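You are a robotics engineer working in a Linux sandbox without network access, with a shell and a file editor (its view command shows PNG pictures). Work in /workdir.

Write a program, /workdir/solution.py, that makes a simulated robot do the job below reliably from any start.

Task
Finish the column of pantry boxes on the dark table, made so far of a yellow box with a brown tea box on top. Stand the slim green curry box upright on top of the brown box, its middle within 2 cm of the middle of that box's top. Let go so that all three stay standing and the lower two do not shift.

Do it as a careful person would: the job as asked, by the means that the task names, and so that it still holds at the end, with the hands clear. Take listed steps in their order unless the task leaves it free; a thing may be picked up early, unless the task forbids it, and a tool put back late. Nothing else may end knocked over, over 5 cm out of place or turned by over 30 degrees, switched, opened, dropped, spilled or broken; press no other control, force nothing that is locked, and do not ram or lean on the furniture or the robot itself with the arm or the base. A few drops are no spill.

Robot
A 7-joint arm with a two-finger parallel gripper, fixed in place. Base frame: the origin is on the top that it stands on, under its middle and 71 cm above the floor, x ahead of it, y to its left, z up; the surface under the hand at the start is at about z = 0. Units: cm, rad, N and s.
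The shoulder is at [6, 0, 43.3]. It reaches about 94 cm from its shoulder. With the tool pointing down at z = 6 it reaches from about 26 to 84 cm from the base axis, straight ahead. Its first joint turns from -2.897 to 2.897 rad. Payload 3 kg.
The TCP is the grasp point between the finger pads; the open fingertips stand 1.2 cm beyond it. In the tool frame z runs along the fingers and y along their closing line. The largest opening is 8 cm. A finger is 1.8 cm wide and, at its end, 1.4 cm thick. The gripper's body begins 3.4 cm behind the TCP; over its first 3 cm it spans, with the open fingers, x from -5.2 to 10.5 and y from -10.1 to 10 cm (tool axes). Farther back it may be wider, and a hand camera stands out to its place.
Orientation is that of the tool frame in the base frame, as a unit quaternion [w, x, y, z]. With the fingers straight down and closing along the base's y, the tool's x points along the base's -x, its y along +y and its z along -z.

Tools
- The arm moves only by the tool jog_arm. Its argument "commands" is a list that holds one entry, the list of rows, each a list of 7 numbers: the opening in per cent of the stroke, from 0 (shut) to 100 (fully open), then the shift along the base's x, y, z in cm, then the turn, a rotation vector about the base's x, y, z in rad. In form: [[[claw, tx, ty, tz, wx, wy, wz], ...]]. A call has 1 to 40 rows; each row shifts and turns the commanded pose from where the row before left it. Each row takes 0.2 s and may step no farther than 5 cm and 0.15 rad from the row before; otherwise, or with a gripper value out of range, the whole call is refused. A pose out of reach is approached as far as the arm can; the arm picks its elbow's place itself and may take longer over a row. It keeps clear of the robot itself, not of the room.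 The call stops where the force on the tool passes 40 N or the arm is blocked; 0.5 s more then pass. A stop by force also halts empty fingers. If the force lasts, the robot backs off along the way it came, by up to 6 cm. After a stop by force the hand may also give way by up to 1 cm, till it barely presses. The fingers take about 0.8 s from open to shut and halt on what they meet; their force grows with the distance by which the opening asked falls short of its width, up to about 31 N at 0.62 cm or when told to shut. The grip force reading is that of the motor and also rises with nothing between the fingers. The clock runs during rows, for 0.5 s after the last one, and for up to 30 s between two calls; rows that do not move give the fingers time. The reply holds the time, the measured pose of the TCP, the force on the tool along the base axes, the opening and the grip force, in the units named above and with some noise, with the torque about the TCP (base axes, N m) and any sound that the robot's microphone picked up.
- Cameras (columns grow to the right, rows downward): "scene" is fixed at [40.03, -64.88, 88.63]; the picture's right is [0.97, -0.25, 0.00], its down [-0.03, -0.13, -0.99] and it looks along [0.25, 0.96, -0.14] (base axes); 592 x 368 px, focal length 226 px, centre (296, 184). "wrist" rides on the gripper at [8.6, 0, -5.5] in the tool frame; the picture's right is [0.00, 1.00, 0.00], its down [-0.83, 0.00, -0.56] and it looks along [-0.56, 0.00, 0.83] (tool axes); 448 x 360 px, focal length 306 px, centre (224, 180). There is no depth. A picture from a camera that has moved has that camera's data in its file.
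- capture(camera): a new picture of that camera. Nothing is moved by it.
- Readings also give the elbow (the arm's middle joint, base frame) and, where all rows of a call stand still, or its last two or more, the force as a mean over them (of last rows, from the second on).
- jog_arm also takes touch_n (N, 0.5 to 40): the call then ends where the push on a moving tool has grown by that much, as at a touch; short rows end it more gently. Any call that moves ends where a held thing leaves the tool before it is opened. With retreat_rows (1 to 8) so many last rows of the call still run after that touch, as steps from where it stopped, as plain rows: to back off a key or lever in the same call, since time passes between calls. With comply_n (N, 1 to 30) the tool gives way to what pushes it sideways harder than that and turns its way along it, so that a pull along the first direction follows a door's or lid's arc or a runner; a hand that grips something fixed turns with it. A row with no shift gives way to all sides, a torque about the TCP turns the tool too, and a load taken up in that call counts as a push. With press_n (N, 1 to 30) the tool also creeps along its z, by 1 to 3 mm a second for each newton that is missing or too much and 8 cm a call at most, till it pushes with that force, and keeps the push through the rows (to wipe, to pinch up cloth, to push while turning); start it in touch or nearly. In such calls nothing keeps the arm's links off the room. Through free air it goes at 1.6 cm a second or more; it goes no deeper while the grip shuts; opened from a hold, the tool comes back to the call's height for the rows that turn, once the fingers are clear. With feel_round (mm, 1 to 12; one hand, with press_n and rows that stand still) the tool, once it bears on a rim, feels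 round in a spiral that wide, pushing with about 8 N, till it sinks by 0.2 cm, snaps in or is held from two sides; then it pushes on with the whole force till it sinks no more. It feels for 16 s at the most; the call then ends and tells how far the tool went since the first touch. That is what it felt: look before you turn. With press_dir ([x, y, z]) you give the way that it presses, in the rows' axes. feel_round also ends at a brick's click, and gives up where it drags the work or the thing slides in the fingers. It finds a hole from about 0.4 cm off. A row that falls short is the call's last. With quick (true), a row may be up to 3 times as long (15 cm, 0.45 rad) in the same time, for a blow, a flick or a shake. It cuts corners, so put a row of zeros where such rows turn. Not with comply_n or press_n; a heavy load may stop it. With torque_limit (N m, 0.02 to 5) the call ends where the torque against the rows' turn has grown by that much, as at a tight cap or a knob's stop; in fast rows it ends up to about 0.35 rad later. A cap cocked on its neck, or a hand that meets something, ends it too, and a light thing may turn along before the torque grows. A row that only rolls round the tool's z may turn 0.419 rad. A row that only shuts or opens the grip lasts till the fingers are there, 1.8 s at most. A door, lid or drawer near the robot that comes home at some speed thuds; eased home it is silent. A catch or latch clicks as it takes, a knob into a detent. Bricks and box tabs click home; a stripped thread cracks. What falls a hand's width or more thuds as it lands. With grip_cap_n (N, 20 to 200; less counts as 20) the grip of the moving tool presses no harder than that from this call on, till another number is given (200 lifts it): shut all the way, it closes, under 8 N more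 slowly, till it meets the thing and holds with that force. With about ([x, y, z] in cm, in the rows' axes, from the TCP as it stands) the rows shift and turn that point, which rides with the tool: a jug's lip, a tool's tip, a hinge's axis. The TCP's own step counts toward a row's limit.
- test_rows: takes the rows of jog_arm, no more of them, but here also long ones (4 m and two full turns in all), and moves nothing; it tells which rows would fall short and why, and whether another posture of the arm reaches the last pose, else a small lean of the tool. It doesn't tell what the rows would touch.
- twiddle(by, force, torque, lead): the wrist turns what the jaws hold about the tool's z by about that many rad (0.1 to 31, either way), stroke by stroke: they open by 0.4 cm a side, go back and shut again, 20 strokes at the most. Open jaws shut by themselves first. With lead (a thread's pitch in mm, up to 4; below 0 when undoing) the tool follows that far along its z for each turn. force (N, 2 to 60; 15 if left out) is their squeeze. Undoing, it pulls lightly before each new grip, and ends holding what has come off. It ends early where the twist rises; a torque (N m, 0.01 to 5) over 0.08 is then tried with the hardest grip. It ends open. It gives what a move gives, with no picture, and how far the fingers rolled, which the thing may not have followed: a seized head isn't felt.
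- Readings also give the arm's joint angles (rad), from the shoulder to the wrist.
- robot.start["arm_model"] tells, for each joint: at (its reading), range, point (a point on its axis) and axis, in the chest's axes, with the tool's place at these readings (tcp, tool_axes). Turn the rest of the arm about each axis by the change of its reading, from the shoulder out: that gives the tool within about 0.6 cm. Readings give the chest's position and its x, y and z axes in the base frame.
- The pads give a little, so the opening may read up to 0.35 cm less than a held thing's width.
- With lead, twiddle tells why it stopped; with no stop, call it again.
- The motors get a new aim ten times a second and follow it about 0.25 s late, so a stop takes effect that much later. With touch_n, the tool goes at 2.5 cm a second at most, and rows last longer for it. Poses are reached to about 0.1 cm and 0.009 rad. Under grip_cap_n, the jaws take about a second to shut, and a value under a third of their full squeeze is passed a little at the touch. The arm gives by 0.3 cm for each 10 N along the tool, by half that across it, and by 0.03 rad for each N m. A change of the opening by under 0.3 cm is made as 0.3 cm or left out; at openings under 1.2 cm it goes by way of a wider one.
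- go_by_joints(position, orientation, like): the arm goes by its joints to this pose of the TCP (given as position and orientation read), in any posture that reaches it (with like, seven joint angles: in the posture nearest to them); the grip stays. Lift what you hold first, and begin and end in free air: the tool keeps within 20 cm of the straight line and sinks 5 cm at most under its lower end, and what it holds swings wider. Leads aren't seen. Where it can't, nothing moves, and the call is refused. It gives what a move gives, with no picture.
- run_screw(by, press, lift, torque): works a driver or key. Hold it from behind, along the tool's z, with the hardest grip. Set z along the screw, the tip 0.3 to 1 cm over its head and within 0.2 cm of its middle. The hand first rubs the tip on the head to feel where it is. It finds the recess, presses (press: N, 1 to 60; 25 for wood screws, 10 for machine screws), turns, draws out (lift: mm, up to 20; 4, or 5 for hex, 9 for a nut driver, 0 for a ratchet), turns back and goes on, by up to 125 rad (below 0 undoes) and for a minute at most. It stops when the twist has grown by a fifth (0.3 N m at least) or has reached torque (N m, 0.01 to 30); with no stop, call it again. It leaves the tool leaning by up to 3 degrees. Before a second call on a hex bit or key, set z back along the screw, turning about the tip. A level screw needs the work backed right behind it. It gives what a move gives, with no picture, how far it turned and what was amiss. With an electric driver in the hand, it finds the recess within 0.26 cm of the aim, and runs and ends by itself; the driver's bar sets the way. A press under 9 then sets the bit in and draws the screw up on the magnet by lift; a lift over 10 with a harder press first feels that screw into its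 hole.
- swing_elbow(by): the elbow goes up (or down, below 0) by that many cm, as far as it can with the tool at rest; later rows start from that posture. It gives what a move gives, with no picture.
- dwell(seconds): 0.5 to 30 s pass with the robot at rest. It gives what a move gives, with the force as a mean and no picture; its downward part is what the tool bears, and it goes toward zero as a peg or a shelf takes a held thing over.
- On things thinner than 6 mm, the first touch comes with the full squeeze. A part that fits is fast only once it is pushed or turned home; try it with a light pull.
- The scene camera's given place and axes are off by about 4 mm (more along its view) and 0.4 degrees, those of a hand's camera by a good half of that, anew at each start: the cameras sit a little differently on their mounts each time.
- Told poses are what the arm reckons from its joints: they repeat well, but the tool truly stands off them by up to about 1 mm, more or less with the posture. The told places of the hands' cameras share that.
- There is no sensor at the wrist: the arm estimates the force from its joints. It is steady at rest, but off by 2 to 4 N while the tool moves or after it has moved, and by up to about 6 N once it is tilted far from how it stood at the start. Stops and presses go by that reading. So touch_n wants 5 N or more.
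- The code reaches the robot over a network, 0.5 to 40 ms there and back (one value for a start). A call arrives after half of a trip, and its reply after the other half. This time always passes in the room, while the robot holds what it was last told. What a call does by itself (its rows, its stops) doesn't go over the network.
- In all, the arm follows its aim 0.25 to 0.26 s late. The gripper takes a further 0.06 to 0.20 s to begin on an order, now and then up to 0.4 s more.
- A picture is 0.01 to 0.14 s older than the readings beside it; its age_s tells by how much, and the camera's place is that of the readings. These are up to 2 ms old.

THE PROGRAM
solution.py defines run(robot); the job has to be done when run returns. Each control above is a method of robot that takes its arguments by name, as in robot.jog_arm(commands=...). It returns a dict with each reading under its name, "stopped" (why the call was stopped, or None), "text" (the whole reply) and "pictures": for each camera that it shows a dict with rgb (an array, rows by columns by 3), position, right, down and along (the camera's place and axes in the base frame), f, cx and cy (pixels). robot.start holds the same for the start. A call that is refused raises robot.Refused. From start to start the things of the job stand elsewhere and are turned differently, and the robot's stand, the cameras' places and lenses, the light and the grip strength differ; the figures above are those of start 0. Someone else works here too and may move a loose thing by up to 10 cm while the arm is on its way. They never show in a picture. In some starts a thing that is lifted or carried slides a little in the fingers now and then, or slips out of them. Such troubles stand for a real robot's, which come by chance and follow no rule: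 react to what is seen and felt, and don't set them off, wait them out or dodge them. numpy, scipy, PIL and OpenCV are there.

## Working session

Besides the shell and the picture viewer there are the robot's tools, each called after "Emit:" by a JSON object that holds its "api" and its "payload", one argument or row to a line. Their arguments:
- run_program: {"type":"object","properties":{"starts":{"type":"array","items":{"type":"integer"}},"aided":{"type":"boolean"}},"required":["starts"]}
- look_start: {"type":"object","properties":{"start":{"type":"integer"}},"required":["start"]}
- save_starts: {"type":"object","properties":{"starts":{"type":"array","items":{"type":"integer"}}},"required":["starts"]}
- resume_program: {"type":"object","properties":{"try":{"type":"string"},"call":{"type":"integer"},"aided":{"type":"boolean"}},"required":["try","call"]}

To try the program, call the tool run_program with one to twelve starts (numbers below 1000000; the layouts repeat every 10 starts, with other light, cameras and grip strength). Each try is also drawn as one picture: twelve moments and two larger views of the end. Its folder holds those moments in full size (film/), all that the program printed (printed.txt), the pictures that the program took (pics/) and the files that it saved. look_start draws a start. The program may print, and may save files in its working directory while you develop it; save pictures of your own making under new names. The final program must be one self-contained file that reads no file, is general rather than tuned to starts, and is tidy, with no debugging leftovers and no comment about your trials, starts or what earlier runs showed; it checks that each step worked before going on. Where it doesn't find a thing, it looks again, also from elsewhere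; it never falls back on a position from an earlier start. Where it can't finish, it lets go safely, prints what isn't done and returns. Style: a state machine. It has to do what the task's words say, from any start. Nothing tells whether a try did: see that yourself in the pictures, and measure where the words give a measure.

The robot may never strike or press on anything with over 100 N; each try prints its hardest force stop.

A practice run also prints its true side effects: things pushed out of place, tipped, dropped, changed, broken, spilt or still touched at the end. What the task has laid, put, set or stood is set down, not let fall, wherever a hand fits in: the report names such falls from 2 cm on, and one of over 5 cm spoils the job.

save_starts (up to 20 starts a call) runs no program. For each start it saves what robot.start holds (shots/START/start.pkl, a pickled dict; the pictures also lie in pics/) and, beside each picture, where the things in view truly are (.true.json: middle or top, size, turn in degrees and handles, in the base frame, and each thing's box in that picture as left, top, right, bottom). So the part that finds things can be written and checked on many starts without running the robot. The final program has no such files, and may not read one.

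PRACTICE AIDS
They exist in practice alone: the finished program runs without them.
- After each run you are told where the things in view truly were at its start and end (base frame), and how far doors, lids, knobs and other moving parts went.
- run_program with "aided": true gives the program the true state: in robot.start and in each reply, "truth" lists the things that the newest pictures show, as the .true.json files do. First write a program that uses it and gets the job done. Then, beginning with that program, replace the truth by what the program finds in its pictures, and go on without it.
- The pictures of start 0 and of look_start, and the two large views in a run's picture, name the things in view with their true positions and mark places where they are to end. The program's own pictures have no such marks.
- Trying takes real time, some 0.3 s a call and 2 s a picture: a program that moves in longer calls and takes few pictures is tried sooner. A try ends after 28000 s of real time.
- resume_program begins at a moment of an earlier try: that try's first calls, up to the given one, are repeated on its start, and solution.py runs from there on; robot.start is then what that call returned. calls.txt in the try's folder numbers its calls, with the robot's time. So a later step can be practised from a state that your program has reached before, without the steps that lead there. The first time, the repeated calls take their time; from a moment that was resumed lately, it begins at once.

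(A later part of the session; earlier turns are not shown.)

View /workdir/runs/076_start235/film.png

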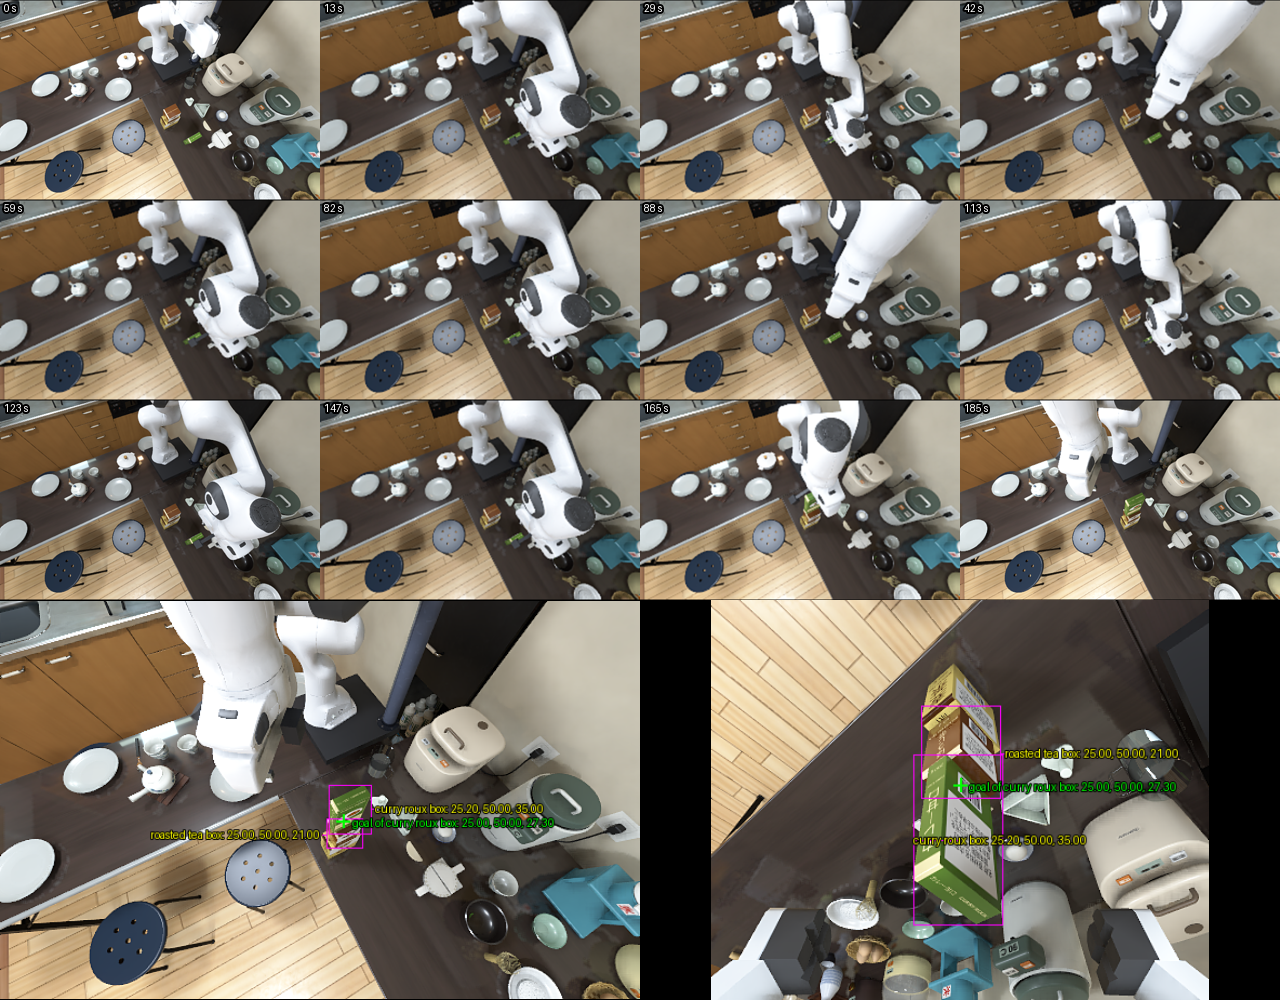

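View /workdir/runs/076_start231/film.png

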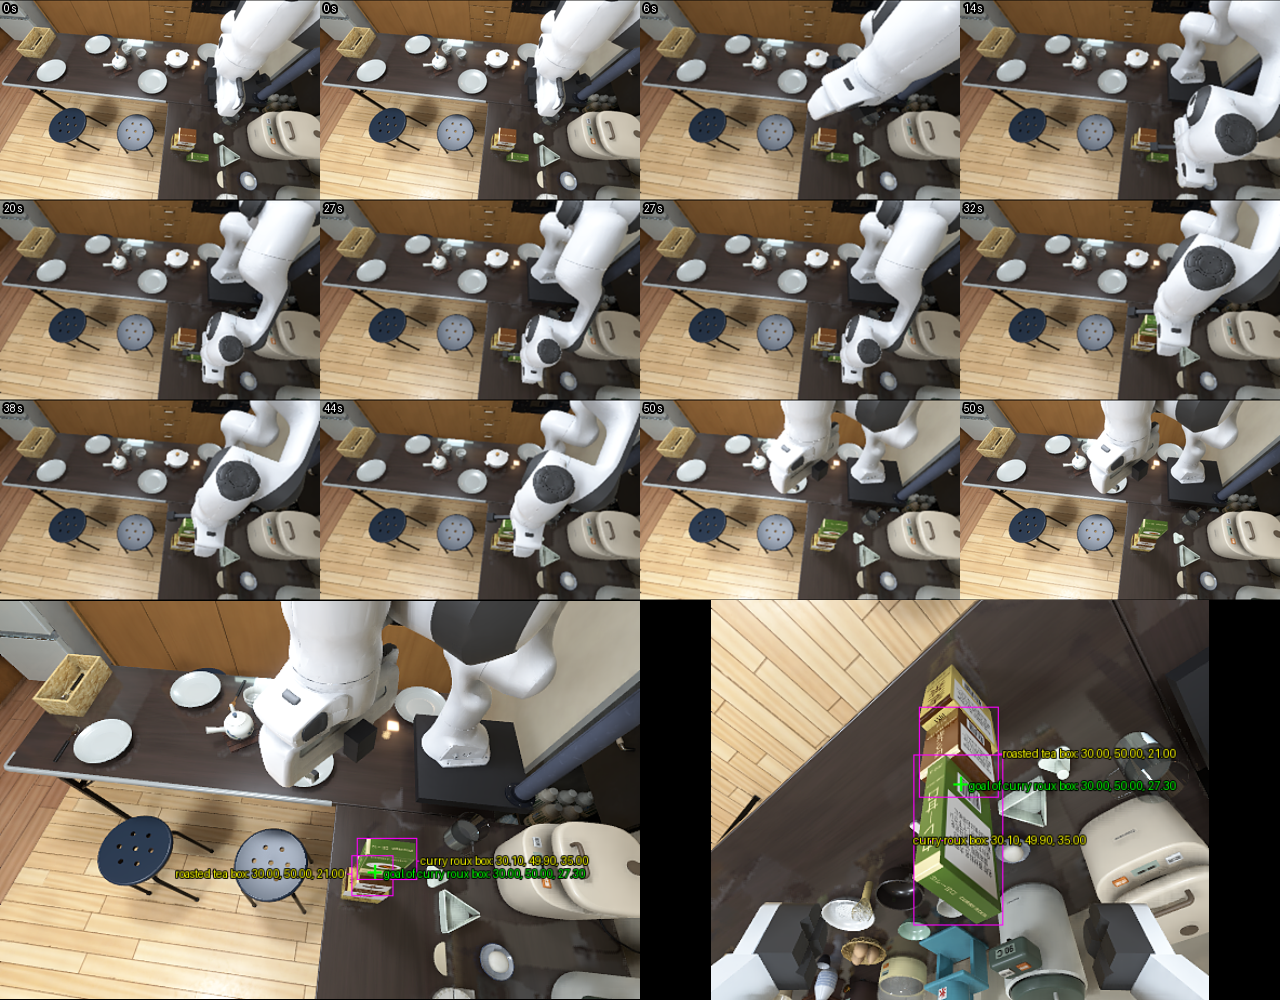

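```bash
cd /workdir; cp solution.py solution_final.py; cat runs/076_start235/calls.txt | cut -c1-170 | head -130; for s in 227 233 237; do echo $s; cat runs/076_start$s/printed.txt; done
```

```text
1 0.1 s capture
2 4.0 s go_by_joints
3 6.2 s go_by_joints
4 8.3 s go_by_joints
5 9.2 s jog_arm
6 9.3 s capture
7 13.4 s go_by_joints
8 14.3 s jog_arm
9 15.3 s jog_arm
10 15.3 s capture
11 18.0 s jog_arm
12 18.1 s capture
13 21.4 s jog_arm
14 22.7 s jog_arm
15 22.7 s capture
16 25.0 s jog_arm
17 25.0 s capture
18 25.8 s capture
19 28.9 s jog_arm
20 28.9 s capture
21 31.1 s jog_arm
22 33.0 s jog_arm
23 34.7 s jog_arm
24 34.8 s capture
25 37.0 s go_by_joints
26 37.9 s jog_arm
27 38.0 s capture
28 42.0 s go_by_joints
29 44.1 s go_by_joints
30 45.0 s jog_arm
31 45.0 s capture
32 46.9 s go_by_joints
33 48.7 s go_by_joints
34 49.6 s jog_arm
35 49.7 s capture
36 58.8 s go_by_joints
37 59.8 s jog_arm
38 60.7 s jog_arm
39 60.8 s capture
40 63.5 s jog_arm
41 63.5 s capture
42 66.7 s jog_arm
43 68.2 s jog_arm
44 68.2 s capture
45 70.4 s jog_arm
46 70.5 s capture
47 71.1 s capture
48 75.1 s jog_arm
49 75.1 s capture
50 77.7 s jog_arm
51 79.6 s jog_arm
52 81.5 s jog_arm
53 81.6 s capture
54 83.5 s go_by_joints
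55 84.4 s jog_arm
56 84.5 s capture
57 88.4 s go_by_joints
58 90.4 s go_by_joints
59 91.4 s jog_arm
60 91.4 s capture
61 93.3 s go_by_joints
62 95.0 s go_by_joints
63 96.0 s jog_arm
64 96.0 s capture
65 105.0 s go_by_joints
66 106.0 s jog_arm
67 107.0 s jog_arm
68 107.1 s capture
69 109.8 s jog_arm
70 109.8 s capture
71 113.2 s jog_arm
72 114.7 s jog_arm
73 114.7 s capture
74 117.0 s jog_arm
75 117.1 s capture
76 119.0 s jog_arm
77 120.7 s jog_arm
78 122.5 s jog_arm
79 122.5 s capture
80 124.5 s go_by_joints
81 125.5 s jog_arm
82 125.5 s capture
83 129.5 s go_by_joints
84 131.5 s go_by_joints
85 132.5 s jog_arm
86 132.5 s capture
87 134.4 s go_by_joints
88 136.1 s go_by_joints
89 137.1 s jog_arm
90 137.1 s capture
91 147.1 s go_by_joints
92 148.1 s jog_arm
93 149.0 s jog_arm
94 149.1 s capture
95 151.9 s jog_arm
96 152.0 s capture
97 155.1 s jog_arm
98 156.6 s jog_arm
99 156.7 s capture
100 159.1 s jog_arm
101 159.1 s capture
102 165.1 s jog_arm
103 165.1 s capture
104 167.9 s jog_arm
105 168.0 s capture
106 171.6 s jog_arm
107 171.6 s capture
108 175.6 s jog_arm
109 175.6 s capture
110 178.0 s jog_arm
111 179.9 s jog_arm
112 181.1 s jog_arm
113 183.1 s go_by_joints
114 184.8 s jog_arm
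115 184.9 s capture
227
Done: the curry box stands on the brown box, 0.3 cm from the middle of its top.
233
Done: the curry box stands on the brown box, 0.3 cm from the middle of its top.
237
Done: the curry box stands on the brown box, 0.4 cm from the middle of its top.
```

Emit:
{"api": "run_program", "payload": {
  "starts": [160,137,140],
  "aided": true
}}

```text
start 160: the program ran to its end; ended at 51 s after 31 calls; force stops 0; side effects: none; picture: runs/077_start160/film.png
truly, at the start (base frame, cm): curry roux box middle [12.0, 65.2, 8.0], turned 180.0 degrees; roasted tea box middle [25.0, 50.0, 21.0], turned 180.0 degrees
truly, at the end (base frame, cm): curry roux box middle [25.2, 50.2, 35.0], turned 180.0 degrees; roasted tea box middle [25.0, 50.0, 21.0], turned 180.0 degrees
truly, parts that move: dumpling press leaf turns from 0 (shut) to 180 (open) degrees: -0 at the start, -0 to -0 on the way, -0 at the end; rice cooker start key slides from 0 (shut) to 2 (open) mm: -0 at the start, -0 to -0 on the way, -0 at the end; rice cooker cancel key slides from 0 (shut) to 2 (open) mm: -0 at the start, -0 to -0 on the way, -0 at the end
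Done: the curry box stands on the brown box, 0.2 cm from the middle of its top.

start 137: the program ran to its end; ended at 60 s after 37 calls; force stops 0; side effects: none; picture: runs/077_start137/film.png
truly, at the start (base frame, cm): curry roux box middle [25.5, 61.5, 8.0], turned 180.0 degrees; roasted tea box middle [25.0, 50.0, 21.0], turned 180.0 degrees
truly, at the end (base frame, cm): curry roux box middle [25.1, 49.9, 35.0], turned 178.0 degrees; roasted tea box middle [25.0, 50.0, 21.0], turned 180.0 degrees
truly, parts that move: dumpling press leaf turns from 0 (shut) to 180 (open) degrees: -0 at the start, -0 to -0 on the way, -0 at the end
Done: the curry box stands on the brown box, 0.1 cm from the middle of its top.

start 140: the program ran to its end; ended at 50 s after 31 calls; force stops 0; side effects: none; picture: runs/077_start140/film.png
truly, at the start (base frame, cm): curry roux box middle [12.0, 65.2, 8.0], turned 180.0 degrees; roasted tea box middle [25.0, 50.0, 21.0], turned 180.0 degrees
truly, at the end (base frame, cm): curry roux box middle [25.1, 50.0, 35.0], turned 179.0 degrees; roasted tea box middle [25.0, 50.0, 21.0], turned 180.0 degrees
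truly, parts that move: dumpling press leaf turns from 0 (shut) to 180 (open) degrees: -0 at the start, -0 to -0 on the way, -0 at the end; rice cooker start key slides from 0 (shut) to 2 (open) mm: -0 at the start, -0 to -0 on the way, -0 at the end; rice cooker cancel key slides from 0 (shut) to 2 (open) mm: -0 at the start, -0 to -0 on the way, -0 at the end
Done: the curry box stands on the brown box, 0.1 cm from the middle of its top.
```

```bash
cd /workdir; ls runs | tail -50; for r in runs/075_start160 runs/075_start137 runs/072_*; do echo == $r; cat $r/printed.txt | head -8; head -3 $r/calls.txt; grep -n -i "state\|survey\|inspect\|approach\|tip_up\|back_off" $r/trace.txt | head -14 | cut -c1-200; done; cat dev/drop.py
```

```text
071_start144
071_start145
071_start146
071_start147
071_start148
071_start150
071_start151
071_start153
071_start155
072_start153
073_start130
074_start156
074_start157
074_start158
074_start159
074_start160
074_start161
074_start162
074_start163
074_start164
074_start165
074_start166
074_start167
075_start130
075_start137
075_start139
075_start140
075_start160
075_start207
075_start211
075_start216
075_start218
075_start220
075_start221
075_start222
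076_start227
076_start228
076_start229
076_start230
076_start231
076_start232
076_start233
076_start234
076_start235
076_start236
076_start237
076_start238
077_start137
077_start140
077_start160
== runs/075_start160
The curry box slipped out of the fingers.
The curry box slipped out of the fingers.
The curry box is not where it was seen before.
DEV: time cap
1 0.1 s capture
2 4.8 s go_by_joints
3 6.7 s go_by_joints
1:survey t=0.0 tcp=[32.   44.12 53.59] gap=7.99 j=[ 0.97 -0.16  0.07  1.98  0.01  1.32  1.03]
8:approach t=9.6 tcp=[27.73 57.68 56.41] gap=7.99 j=[ 1.23  0.12  0.07  1.62 -0.3   1.34 -1.78]
20:back_off t=30.2 tcp=[11.98 65.35 25.5 ] gap=4.5 j=[ 1.52  0.76  0.02  1.35 -0.19  1.41 -1.54]
21:survey t=33.0 tcp=[11.99 65.34 36.01] gap=7.99 j=[ 1.53  0.66  0.01  1.25 -0.18  1.61 -1.57]
27:inspect t=36.9 tcp=[27.3  57.6  56.39] gap=7.99 j=[ 1.33  0.11 -0.04  1.62 -0.28  1.34 -1.78]
31:approach t=47.9 tcp=[32.88 57.37 49.03] gap=7.99 j=[ 1.18  0.24  0.05  1.61 -0.32  1.32 -1.42]
50:survey t=105.6 tcp=[ 6.18 60.8  36.01] gap=7.99 j=[ 1.66  0.24  0.09  2.04 -1.02  1.01 -1.1 ]
56:inspect t=111.1 tcp=[29.49 57.19 54.41] gap=7.99 j=[ 1.27  0.11 -0.01  1.67 -0.29  1.28 -1.81]
60:approach t=123.4 tcp=[22.64 62.39 48.98] gap=7.99 j=[ 1.36  0.28  0.04  1.55 -0.31  1.34 -1.42]
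72:back_off t=156.7 tcp=[14.65 64.66 29.46] gap=0.0 j=[ 1.66  0.85 -0.01  1.22 -0.69  1.72 -0.9 ]
73:survey t=159.7 tcp=[14.84 64.66 36.03] gap=7.99 j=[ 1.67  0.78 -0.01  1.18 -0.7   1.81 -0.97]
79:inspect t=165.4 tcp=[29.28 56.98 54.37] gap=7.99 j=[ 1.18  0.11  0.09  1.68 -0.3   1.28 -1.8 ]
83:approach t=177.9 tcp=[16.42 56.96 49.01] gap=7.99 j=[ 1.48  0.07  0.    1.84 -0.3   1.26 -1.4 ]
146:survey t=311.9 tcp=[16.61 68.66 36.01] gap=7.99 j=[ 1.11  0.45  0.39  1.73 -0.47  0.84 -2.09]
== runs/075_start137
The curry box slipped out of the fingers.
DEV: upright again
1 0.1 s capture
2 4.5 s go_by_joints
3 6.4 s go_by_joints
1:survey t=0.0 tcp=[42.19 34.19 58.66] gap=8.0 j=[ 0.69 -0.2   0.07  1.89  0.01  1.45  0.75]
8:approach t=9.2 tcp=[33.74 55.46 56.39] gap=8.0 j=[ 1.16  0.11  0.03  1.63 -0.28  1.3  -1.9 ]
20:back_off t=35.8 tcp=[28.45 58.19 40.26] gap=4.49 j=[0.94 0.39 0.09 1.67 0.65 1.39 0.69]
21:survey t=38.3 tcp=[28.43 58.18 46.23] gap=8.0 j=[0.92 0.34 0.09 1.59 0.64 1.49 0.76]
27:inspect t=45.7 tcp=[34.79 59.8  53.09] gap=8.0 j=[ 1.21  0.26 -0.01  1.52 -0.28  1.26 -1.88]
31:approach t=57.5 tcp=[34.03 67.37 48.97] gap=8.0 j=[ 1.23  0.63  0.04  1.02 -0.32  1.51 -1.48]
100:survey t=187.9 tcp=[22.69 74.16 36.01] gap=8.0 j=[ 1.25  0.68  0.2   1.3  -0.39  1.07 -1.91]
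106:inspect t=191.1 tcp=[32.19 61.84 53.38] gap=8.0 j=[ 1.23  0.29  0.02  1.45 -0.29  1.31 -1.83]
110:approach t=200.5 tcp=[16.26 56.96 48.98] gap=8.0 j=[ 1.34  0.05  0.05  1.85 -0.01  1.23  0.1 ]
133:tip_up t=247.9 tcp=[15.5  70.62  1.99] gap=8.0 j=[ 1.49  1.14 -0.04  1.41 -0.41  0.5  -1.72]
183:survey t=324.1 tcp=[10.23 66.05 35.98] gap=8.0 j=[ 0.57  0.95  0.92  1.5   0.56  1.37 -2.02]
189:inspect t=328.8 tcp=[26.01 57.68 56.38] gap=8.0 j=[ 1.27  0.1   0.06  1.64 -0.3   1.34 -1.76]
== runs/072_start153
Done: the curry box stands on the brown box, 0.1 cm from the middle of its top.
1 0.1 s capture
2 3.7 s go_by_joints
3 5.9 s go_by_joints
1:survey t=32.4 tcp=[21.1  63.51 36.01] gap=7.98 j=[ 1.52  0.55 -0.12  1.46 -0.27  1.4  -1.65]
11:approach t=39.5 tcp=[34.35 55.75 49.91] gap=7.98 j=[ 1.18  0.13 -0.01  1.77 -0.3   1.14 -1.86]
12:survey t=39.5 tcp=[34.35 55.75 49.91] gap=7.98 j=[ 1.18  0.13 -0.01  1.77 -0.3   1.14 -1.86]
21:inspect t=47.1 tcp=[33.57 55.73 49.95] gap=7.98 j=[ 1.17  0.12  0.02  1.78 -0.3   1.14 -1.84]
25:approach t=59.3 tcp=[31.53 52.36 48.96] gap=7.98 j=[ 1.17  0.08  0.04  1.83 -0.31  1.27 -1.41]
45:survey t=102.5 tcp=[19.95 66.01 36.01] gap=4.18 j=[ 1.65  0.59 -0.01  1.67 -1.3   1.45 -0.89]
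51:inspect t=107.5 tcp=[37.82 57.75 56.39] gap=4.18 j=[ 1.11  0.24  0.04  1.47 -0.29  1.33 -1.94]
55:approach t=118.6 tcp=[34.19 63.44 48.99] gap=4.18 j=[ 1.26  0.47 -0.04  1.28 -0.28  1.42 -1.47]


_carry = Job.carry
def _dropping(self):
    if self.visits["carry"] > 1 or self.visits["back_off"]:
        return _carry(self)
    arm = self.arm
    rng = np.random.default_rng(int(abs(self.curry.p[0] * 1e4 + self.tea.p[1] * 1e3)))
    way = sweep(arm.pose, *carry_route(arm.pose, self.hold, self.plan.goal, self.tea))
    load = np.vstack([HAND, Box(self.hold, CURRY).skin(2.0)])
    for _ in range(200):
        k, a = int(rng.integers(1, len(way) * 2 // 3)), rng.uniform(0, 6.28)
        end = way[k].turned(0.42 * np.array([np.cos(a), np.sin(a), 0]), way[k].p)
        if clearance(load, sweep(way[k], end), column_of(self.tea)) > 1.5 and np.cos(a - np.pi / 2) < 0.3 - 0 * k: break
    _LOG.append(f"   DROP at {k} of {len(way)} {a:.1f}")
    arm.move(*way[1:k + 1], end, step=2.5)
    arm.grip(4.5)
    raise Dropped
_dropping.__name__ = "carry"
Job.carry = _dropping
```

```bash
cd /workdir; for r in runs/075_start137 runs/075_start140; do echo == $r; sed -n 18,34p $r/calls.txt | tr '\n' ';'; echo; grep -n "^back_off\|^survey\|^inspect\|^approach\|^tip_up\|^turn_over\|^edge_in" $r/trace.txt | head -14 | cut -c1-100; done; cat runs/076_start227/calls.txt | tr '\n' ';'
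```

```text
== runs/075_start137
18 30.1 s jog_arm;19 30.1 s capture;20 34.7 s jog_arm;21 35.8 s jog_arm;22 37.2 s jog_arm;23 38.3 s jog_arm;24 38.3 s capture;25 40.9 s go_by_joints;26 42.9 s go_by_joints;27 44.8 s go_by_joints;28 45.7 s jog_arm;29 45.7 s capture;30 49.8 s go_by_joints;31 51.9 s go_by_joints;32 52.8 s jog_arm;33 52.8 s capture;34 54.7 s go_by_joints;
1:survey t=0.0 tcp=[42.19 34.19 58.66] gap=8.0 j=[ 0.69 -0.2   0.07  1.89  0.01  1.45  0.75]
8:approach t=9.2 tcp=[33.74 55.46 56.39] gap=8.0 j=[ 1.16  0.11  0.03  1.63 -0.28  1.3  -1.9 ]
20:back_off t=35.8 tcp=[28.45 58.19 40.26] gap=4.49 j=[0.94 0.39 0.09 1.67 0.65 1.39 0.69]
21:survey t=38.3 tcp=[28.43 58.18 46.23] gap=8.0 j=[0.92 0.34 0.09 1.59 0.64 1.49 0.76]
27:inspect t=45.7 tcp=[34.79 59.8  53.09] gap=8.0 j=[ 1.21  0.26 -0.01  1.52 -0.28  1.26 -1.88]
31:approach t=57.5 tcp=[34.03 67.37 48.97] gap=8.0 j=[ 1.23  0.63  0.04  1.02 -0.32  1.51 -1.48]
37:edge_in t=85.2 tcp=[28.3  67.33  7.46] gap=8.0 j=[ 1.29  1.16 -0.02  1.12 -0.15  1.08 -0.53]
57:turn_over t=117.9 tcp=[27.93 66.49  4.99] gap=8.0 j=[ 1.29  1.19 -0.    1.13 -0.16  1.05 -0.48]
100:survey t=187.9 tcp=[22.69 74.16 36.01] gap=8.0 j=[ 1.25  0.68  0.2   1.3  -0.39  1.07 -1.91]
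106:inspect t=191.1 tcp=[32.19 61.84 53.38] gap=8.0 j=[ 1.23  0.29  0.02  1.45 -0.29  1.31 -1.83]
110:approach t=200.5 tcp=[16.26 56.96 48.98] gap=8.0 j=[ 1.34  0.05  0.05  1.85 -0.01  1.23  0.1 ]
116:edge_in t=218.2 tcp=[13.87 70.98  7.4 ] gap=8.0 j=[ 1.53  1.02 -0.06  1.49 -0.35  0.56 -1.69]
133:tip_up t=247.9 tcp=[15.5  70.62  1.99] gap=8.0 j=[ 1.49  1.14 -0.04  1.41 -0.41  0.5  -1.72]
183:survey t=324.1 tcp=[10.23 66.05 35.98] gap=8.0 j=[ 0.57  0.95  0.92  1.5   0.56  1.37 -2.02]
== runs/075_start140
18 27.7 s capture;19 31.4 s jog_arm;20 31.4 s capture;21 33.6 s jog_arm;22 35.5 s jog_arm;23 37.5 s jog_arm;24 37.5 s capture;25 40.4 s go_by_joints;26 42.1 s jog_arm;27 42.1 s capture;28 45.9 s go_by_joints;29 47.9 s go_by_joints;30 48.8 s jog_arm;31 48.8 s capture;32 50.6 s go_by_joints;33 52.4 s go_by_joints;34 53.3 s jog_arm;
1:survey t=0.0 tcp=[ 3.96 49.93 49.3 ] gap=8.0 j=[ 1.02 -0.22  0.55  2.12  0.12  1.22  1.52]
8:approach t=9.9 tcp=[27.81 57.9  56.42] gap=8.0 j=[ 1.2   0.12  0.1   1.61 -0.3   1.34 -1.78]
26:survey t=37.5 tcp=[12.27 65.23 36.02] gap=7.96 j=[ 1.41  0.39  0.08  1.73 -0.04  1.03 -1.64]
32:inspect t=42.1 tcp=[27.63 57.72 56.44] gap=7.96 j=[ 1.29  0.12  0.01  1.62 -0.29  1.34 -1.79]
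36:approach t=53.3 tcp=[19.01 64.13 49.  ] gap=7.96 j=[ 1.42  0.32  0.04  1.51 -0.31  1.35 -1.43]
49:back_off t=77.1 tcp=[12.48 64.84 26.65] gap=4.52 j=[ 1.4   0.5   0.08  1.81 -0.05  0.83 -1.64]
50:survey t=80.0 tcp=[12.54 64.84 36.04] gap=8.0 j=[ 1.37  0.38  0.11  1.75 -0.05  1.02 -1.64]
56:inspect t=84.3 tcp=[27.4  57.55 56.44] gap=8.0 j=[ 1.26  0.11  0.04  1.63 -0.29  1.34 -1.78]
60:approach t=95.8 tcp=[30.62 68.45 49.02] gap=8.0 j=[ 1.31  0.62 -0.01  1.03 -0.28  1.51 -1.49]
66:edge_in t=129.1 tcp=[24.78 70.41  7.31] gap=8.0 j=[1.21 1.15 0.08 1.18 0.22 0.92 1.08]
87:turn_over t=162.0 tcp=[23.32 71.75  4.76] gap=8.0 j=[1.23 1.26 0.09 1.05 0.21 0.93 1.1 ]
127:survey t=230.1 tcp=[19.79 67.39 36.03] gap=8.0 j=[ 1.48  0.56 -0.06  1.45 -0.23  1.25 -1.13]
133:inspect t=233.5 tcp=[32.25 58.03 53.11] gap=8.0 j=[ 1.26  0.17 -0.04  1.64 -0.28  1.24 -1.84]
137:approach t=245.9 tcp=[28.26 64.27 48.98] gap=8.0 j=[ 1.27  0.41  0.06  1.37 -0.32  1.4  -1.44]
1 0.1 s capture;2 3.6 s go_by_joints;3 5.5 s go_by_joints;4 7.4 s go_by_joints;5 8.3 s jog_arm;6 8.3 s capture;7 13.7 s go_by_joints;8 15.6 s go_by_joints;9 17.6 s go_by_joints;10 18.6 s jog_arm;11 19.5 s jog_arm;12 19.6 s capture;13 22.5 s jog_arm;14 22.6 s capture;15 25.7 s jog_arm;16 27.2 s jog_arm;17 27.2 s capture;18 29.2 s jog_arm;19 29.2 s capture;20 34.4 s jog_arm;21 34.5 s capture;22 38.1 s jog_arm;23 38.2 s capture;24 41.8 s jog_arm;25 41.8 s capture;26 45.0 s jog_arm;27 45.0 s capture;28 48.6 s jog_arm;29 48.6 s capture;30 50.4 s jog_arm;31 52.3 s jog_arm;32 53.4 s jog_arm;33 55.2 s go_by_joints;34 57.0 s go_by_joints;35 58.9 s go_by_joints;36 59.8 s jog_arm;37 59.8 s capture;
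```

Emit:
{"api": "resume_program", "payload": {
  "try": "075_start137",
  "call": 23,
  "aided": false
}}

```text
start 137: the program ran to its end; ended at 382 s after 184 calls; force stops 0; side effects: none; picture: runs/078_start137/film.png
truly, at the start (base frame, cm): curry roux box middle [25.5, 61.5, 8.0], turned 180.0 degrees; roasted tea box middle [25.0, 50.0, 21.0], turned 180.0 degrees
truly, at the end (base frame, cm): curry roux box middle [25.1, 50.1, 35.0], turned 0.0 degrees; roasted tea box middle [25.0, 50.0, 21.0], turned 180.0 degrees
truly, parts that move: dumpling press leaf turns from 0 (shut) to 180 (open) degrees: -0 at the start, -0 to -0 on the way, -0 at the end; rice cooker start key slides from 0 (shut) to 2 (open) mm: -0 at the start, -0 to -0 on the way, -0 at the end; rice cooker cancel key slides from 0 (shut) to 2 (open) mm: -0 at the start, -0 to -0 on the way, -0 at the end
Done: the curry box stands on the brown box, 0.3 cm from the middle of its top.
```

View /workdir/runs/078_start137/film.png

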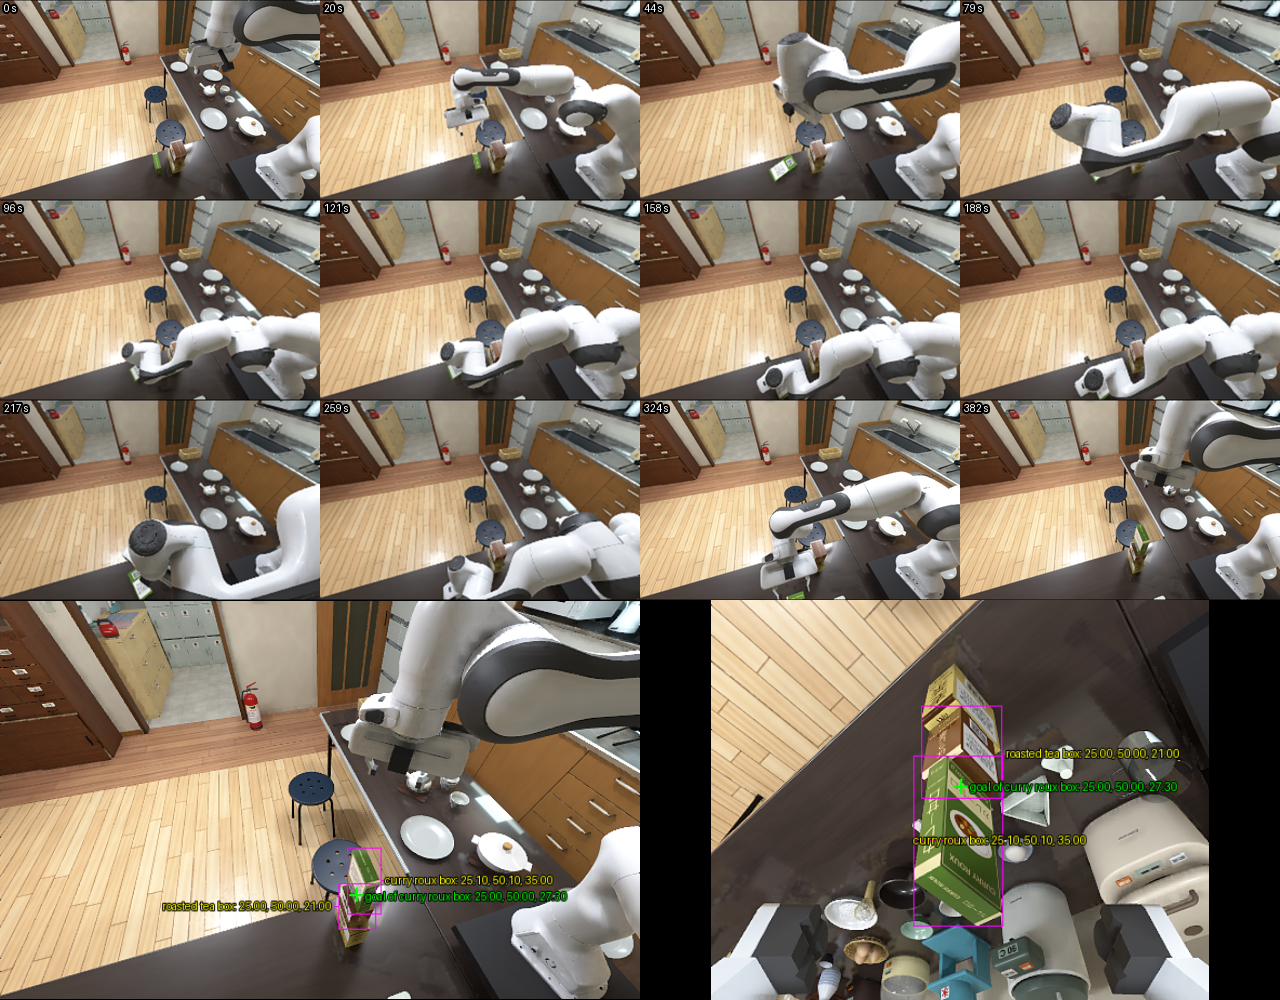

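```bash
cd /workdir; cmp solution.py solution_final.py && echo same; grep -n -i "start [0-9]\|trial\|debug\|DEV\|truth\|pickle\|open(" solution.py; awk 'length>120' solution.py | wc -l; python3 -m pyflakes solution.py 2>&1 | head
```

```text
same
0
python3.13: No module named pyflakes
```

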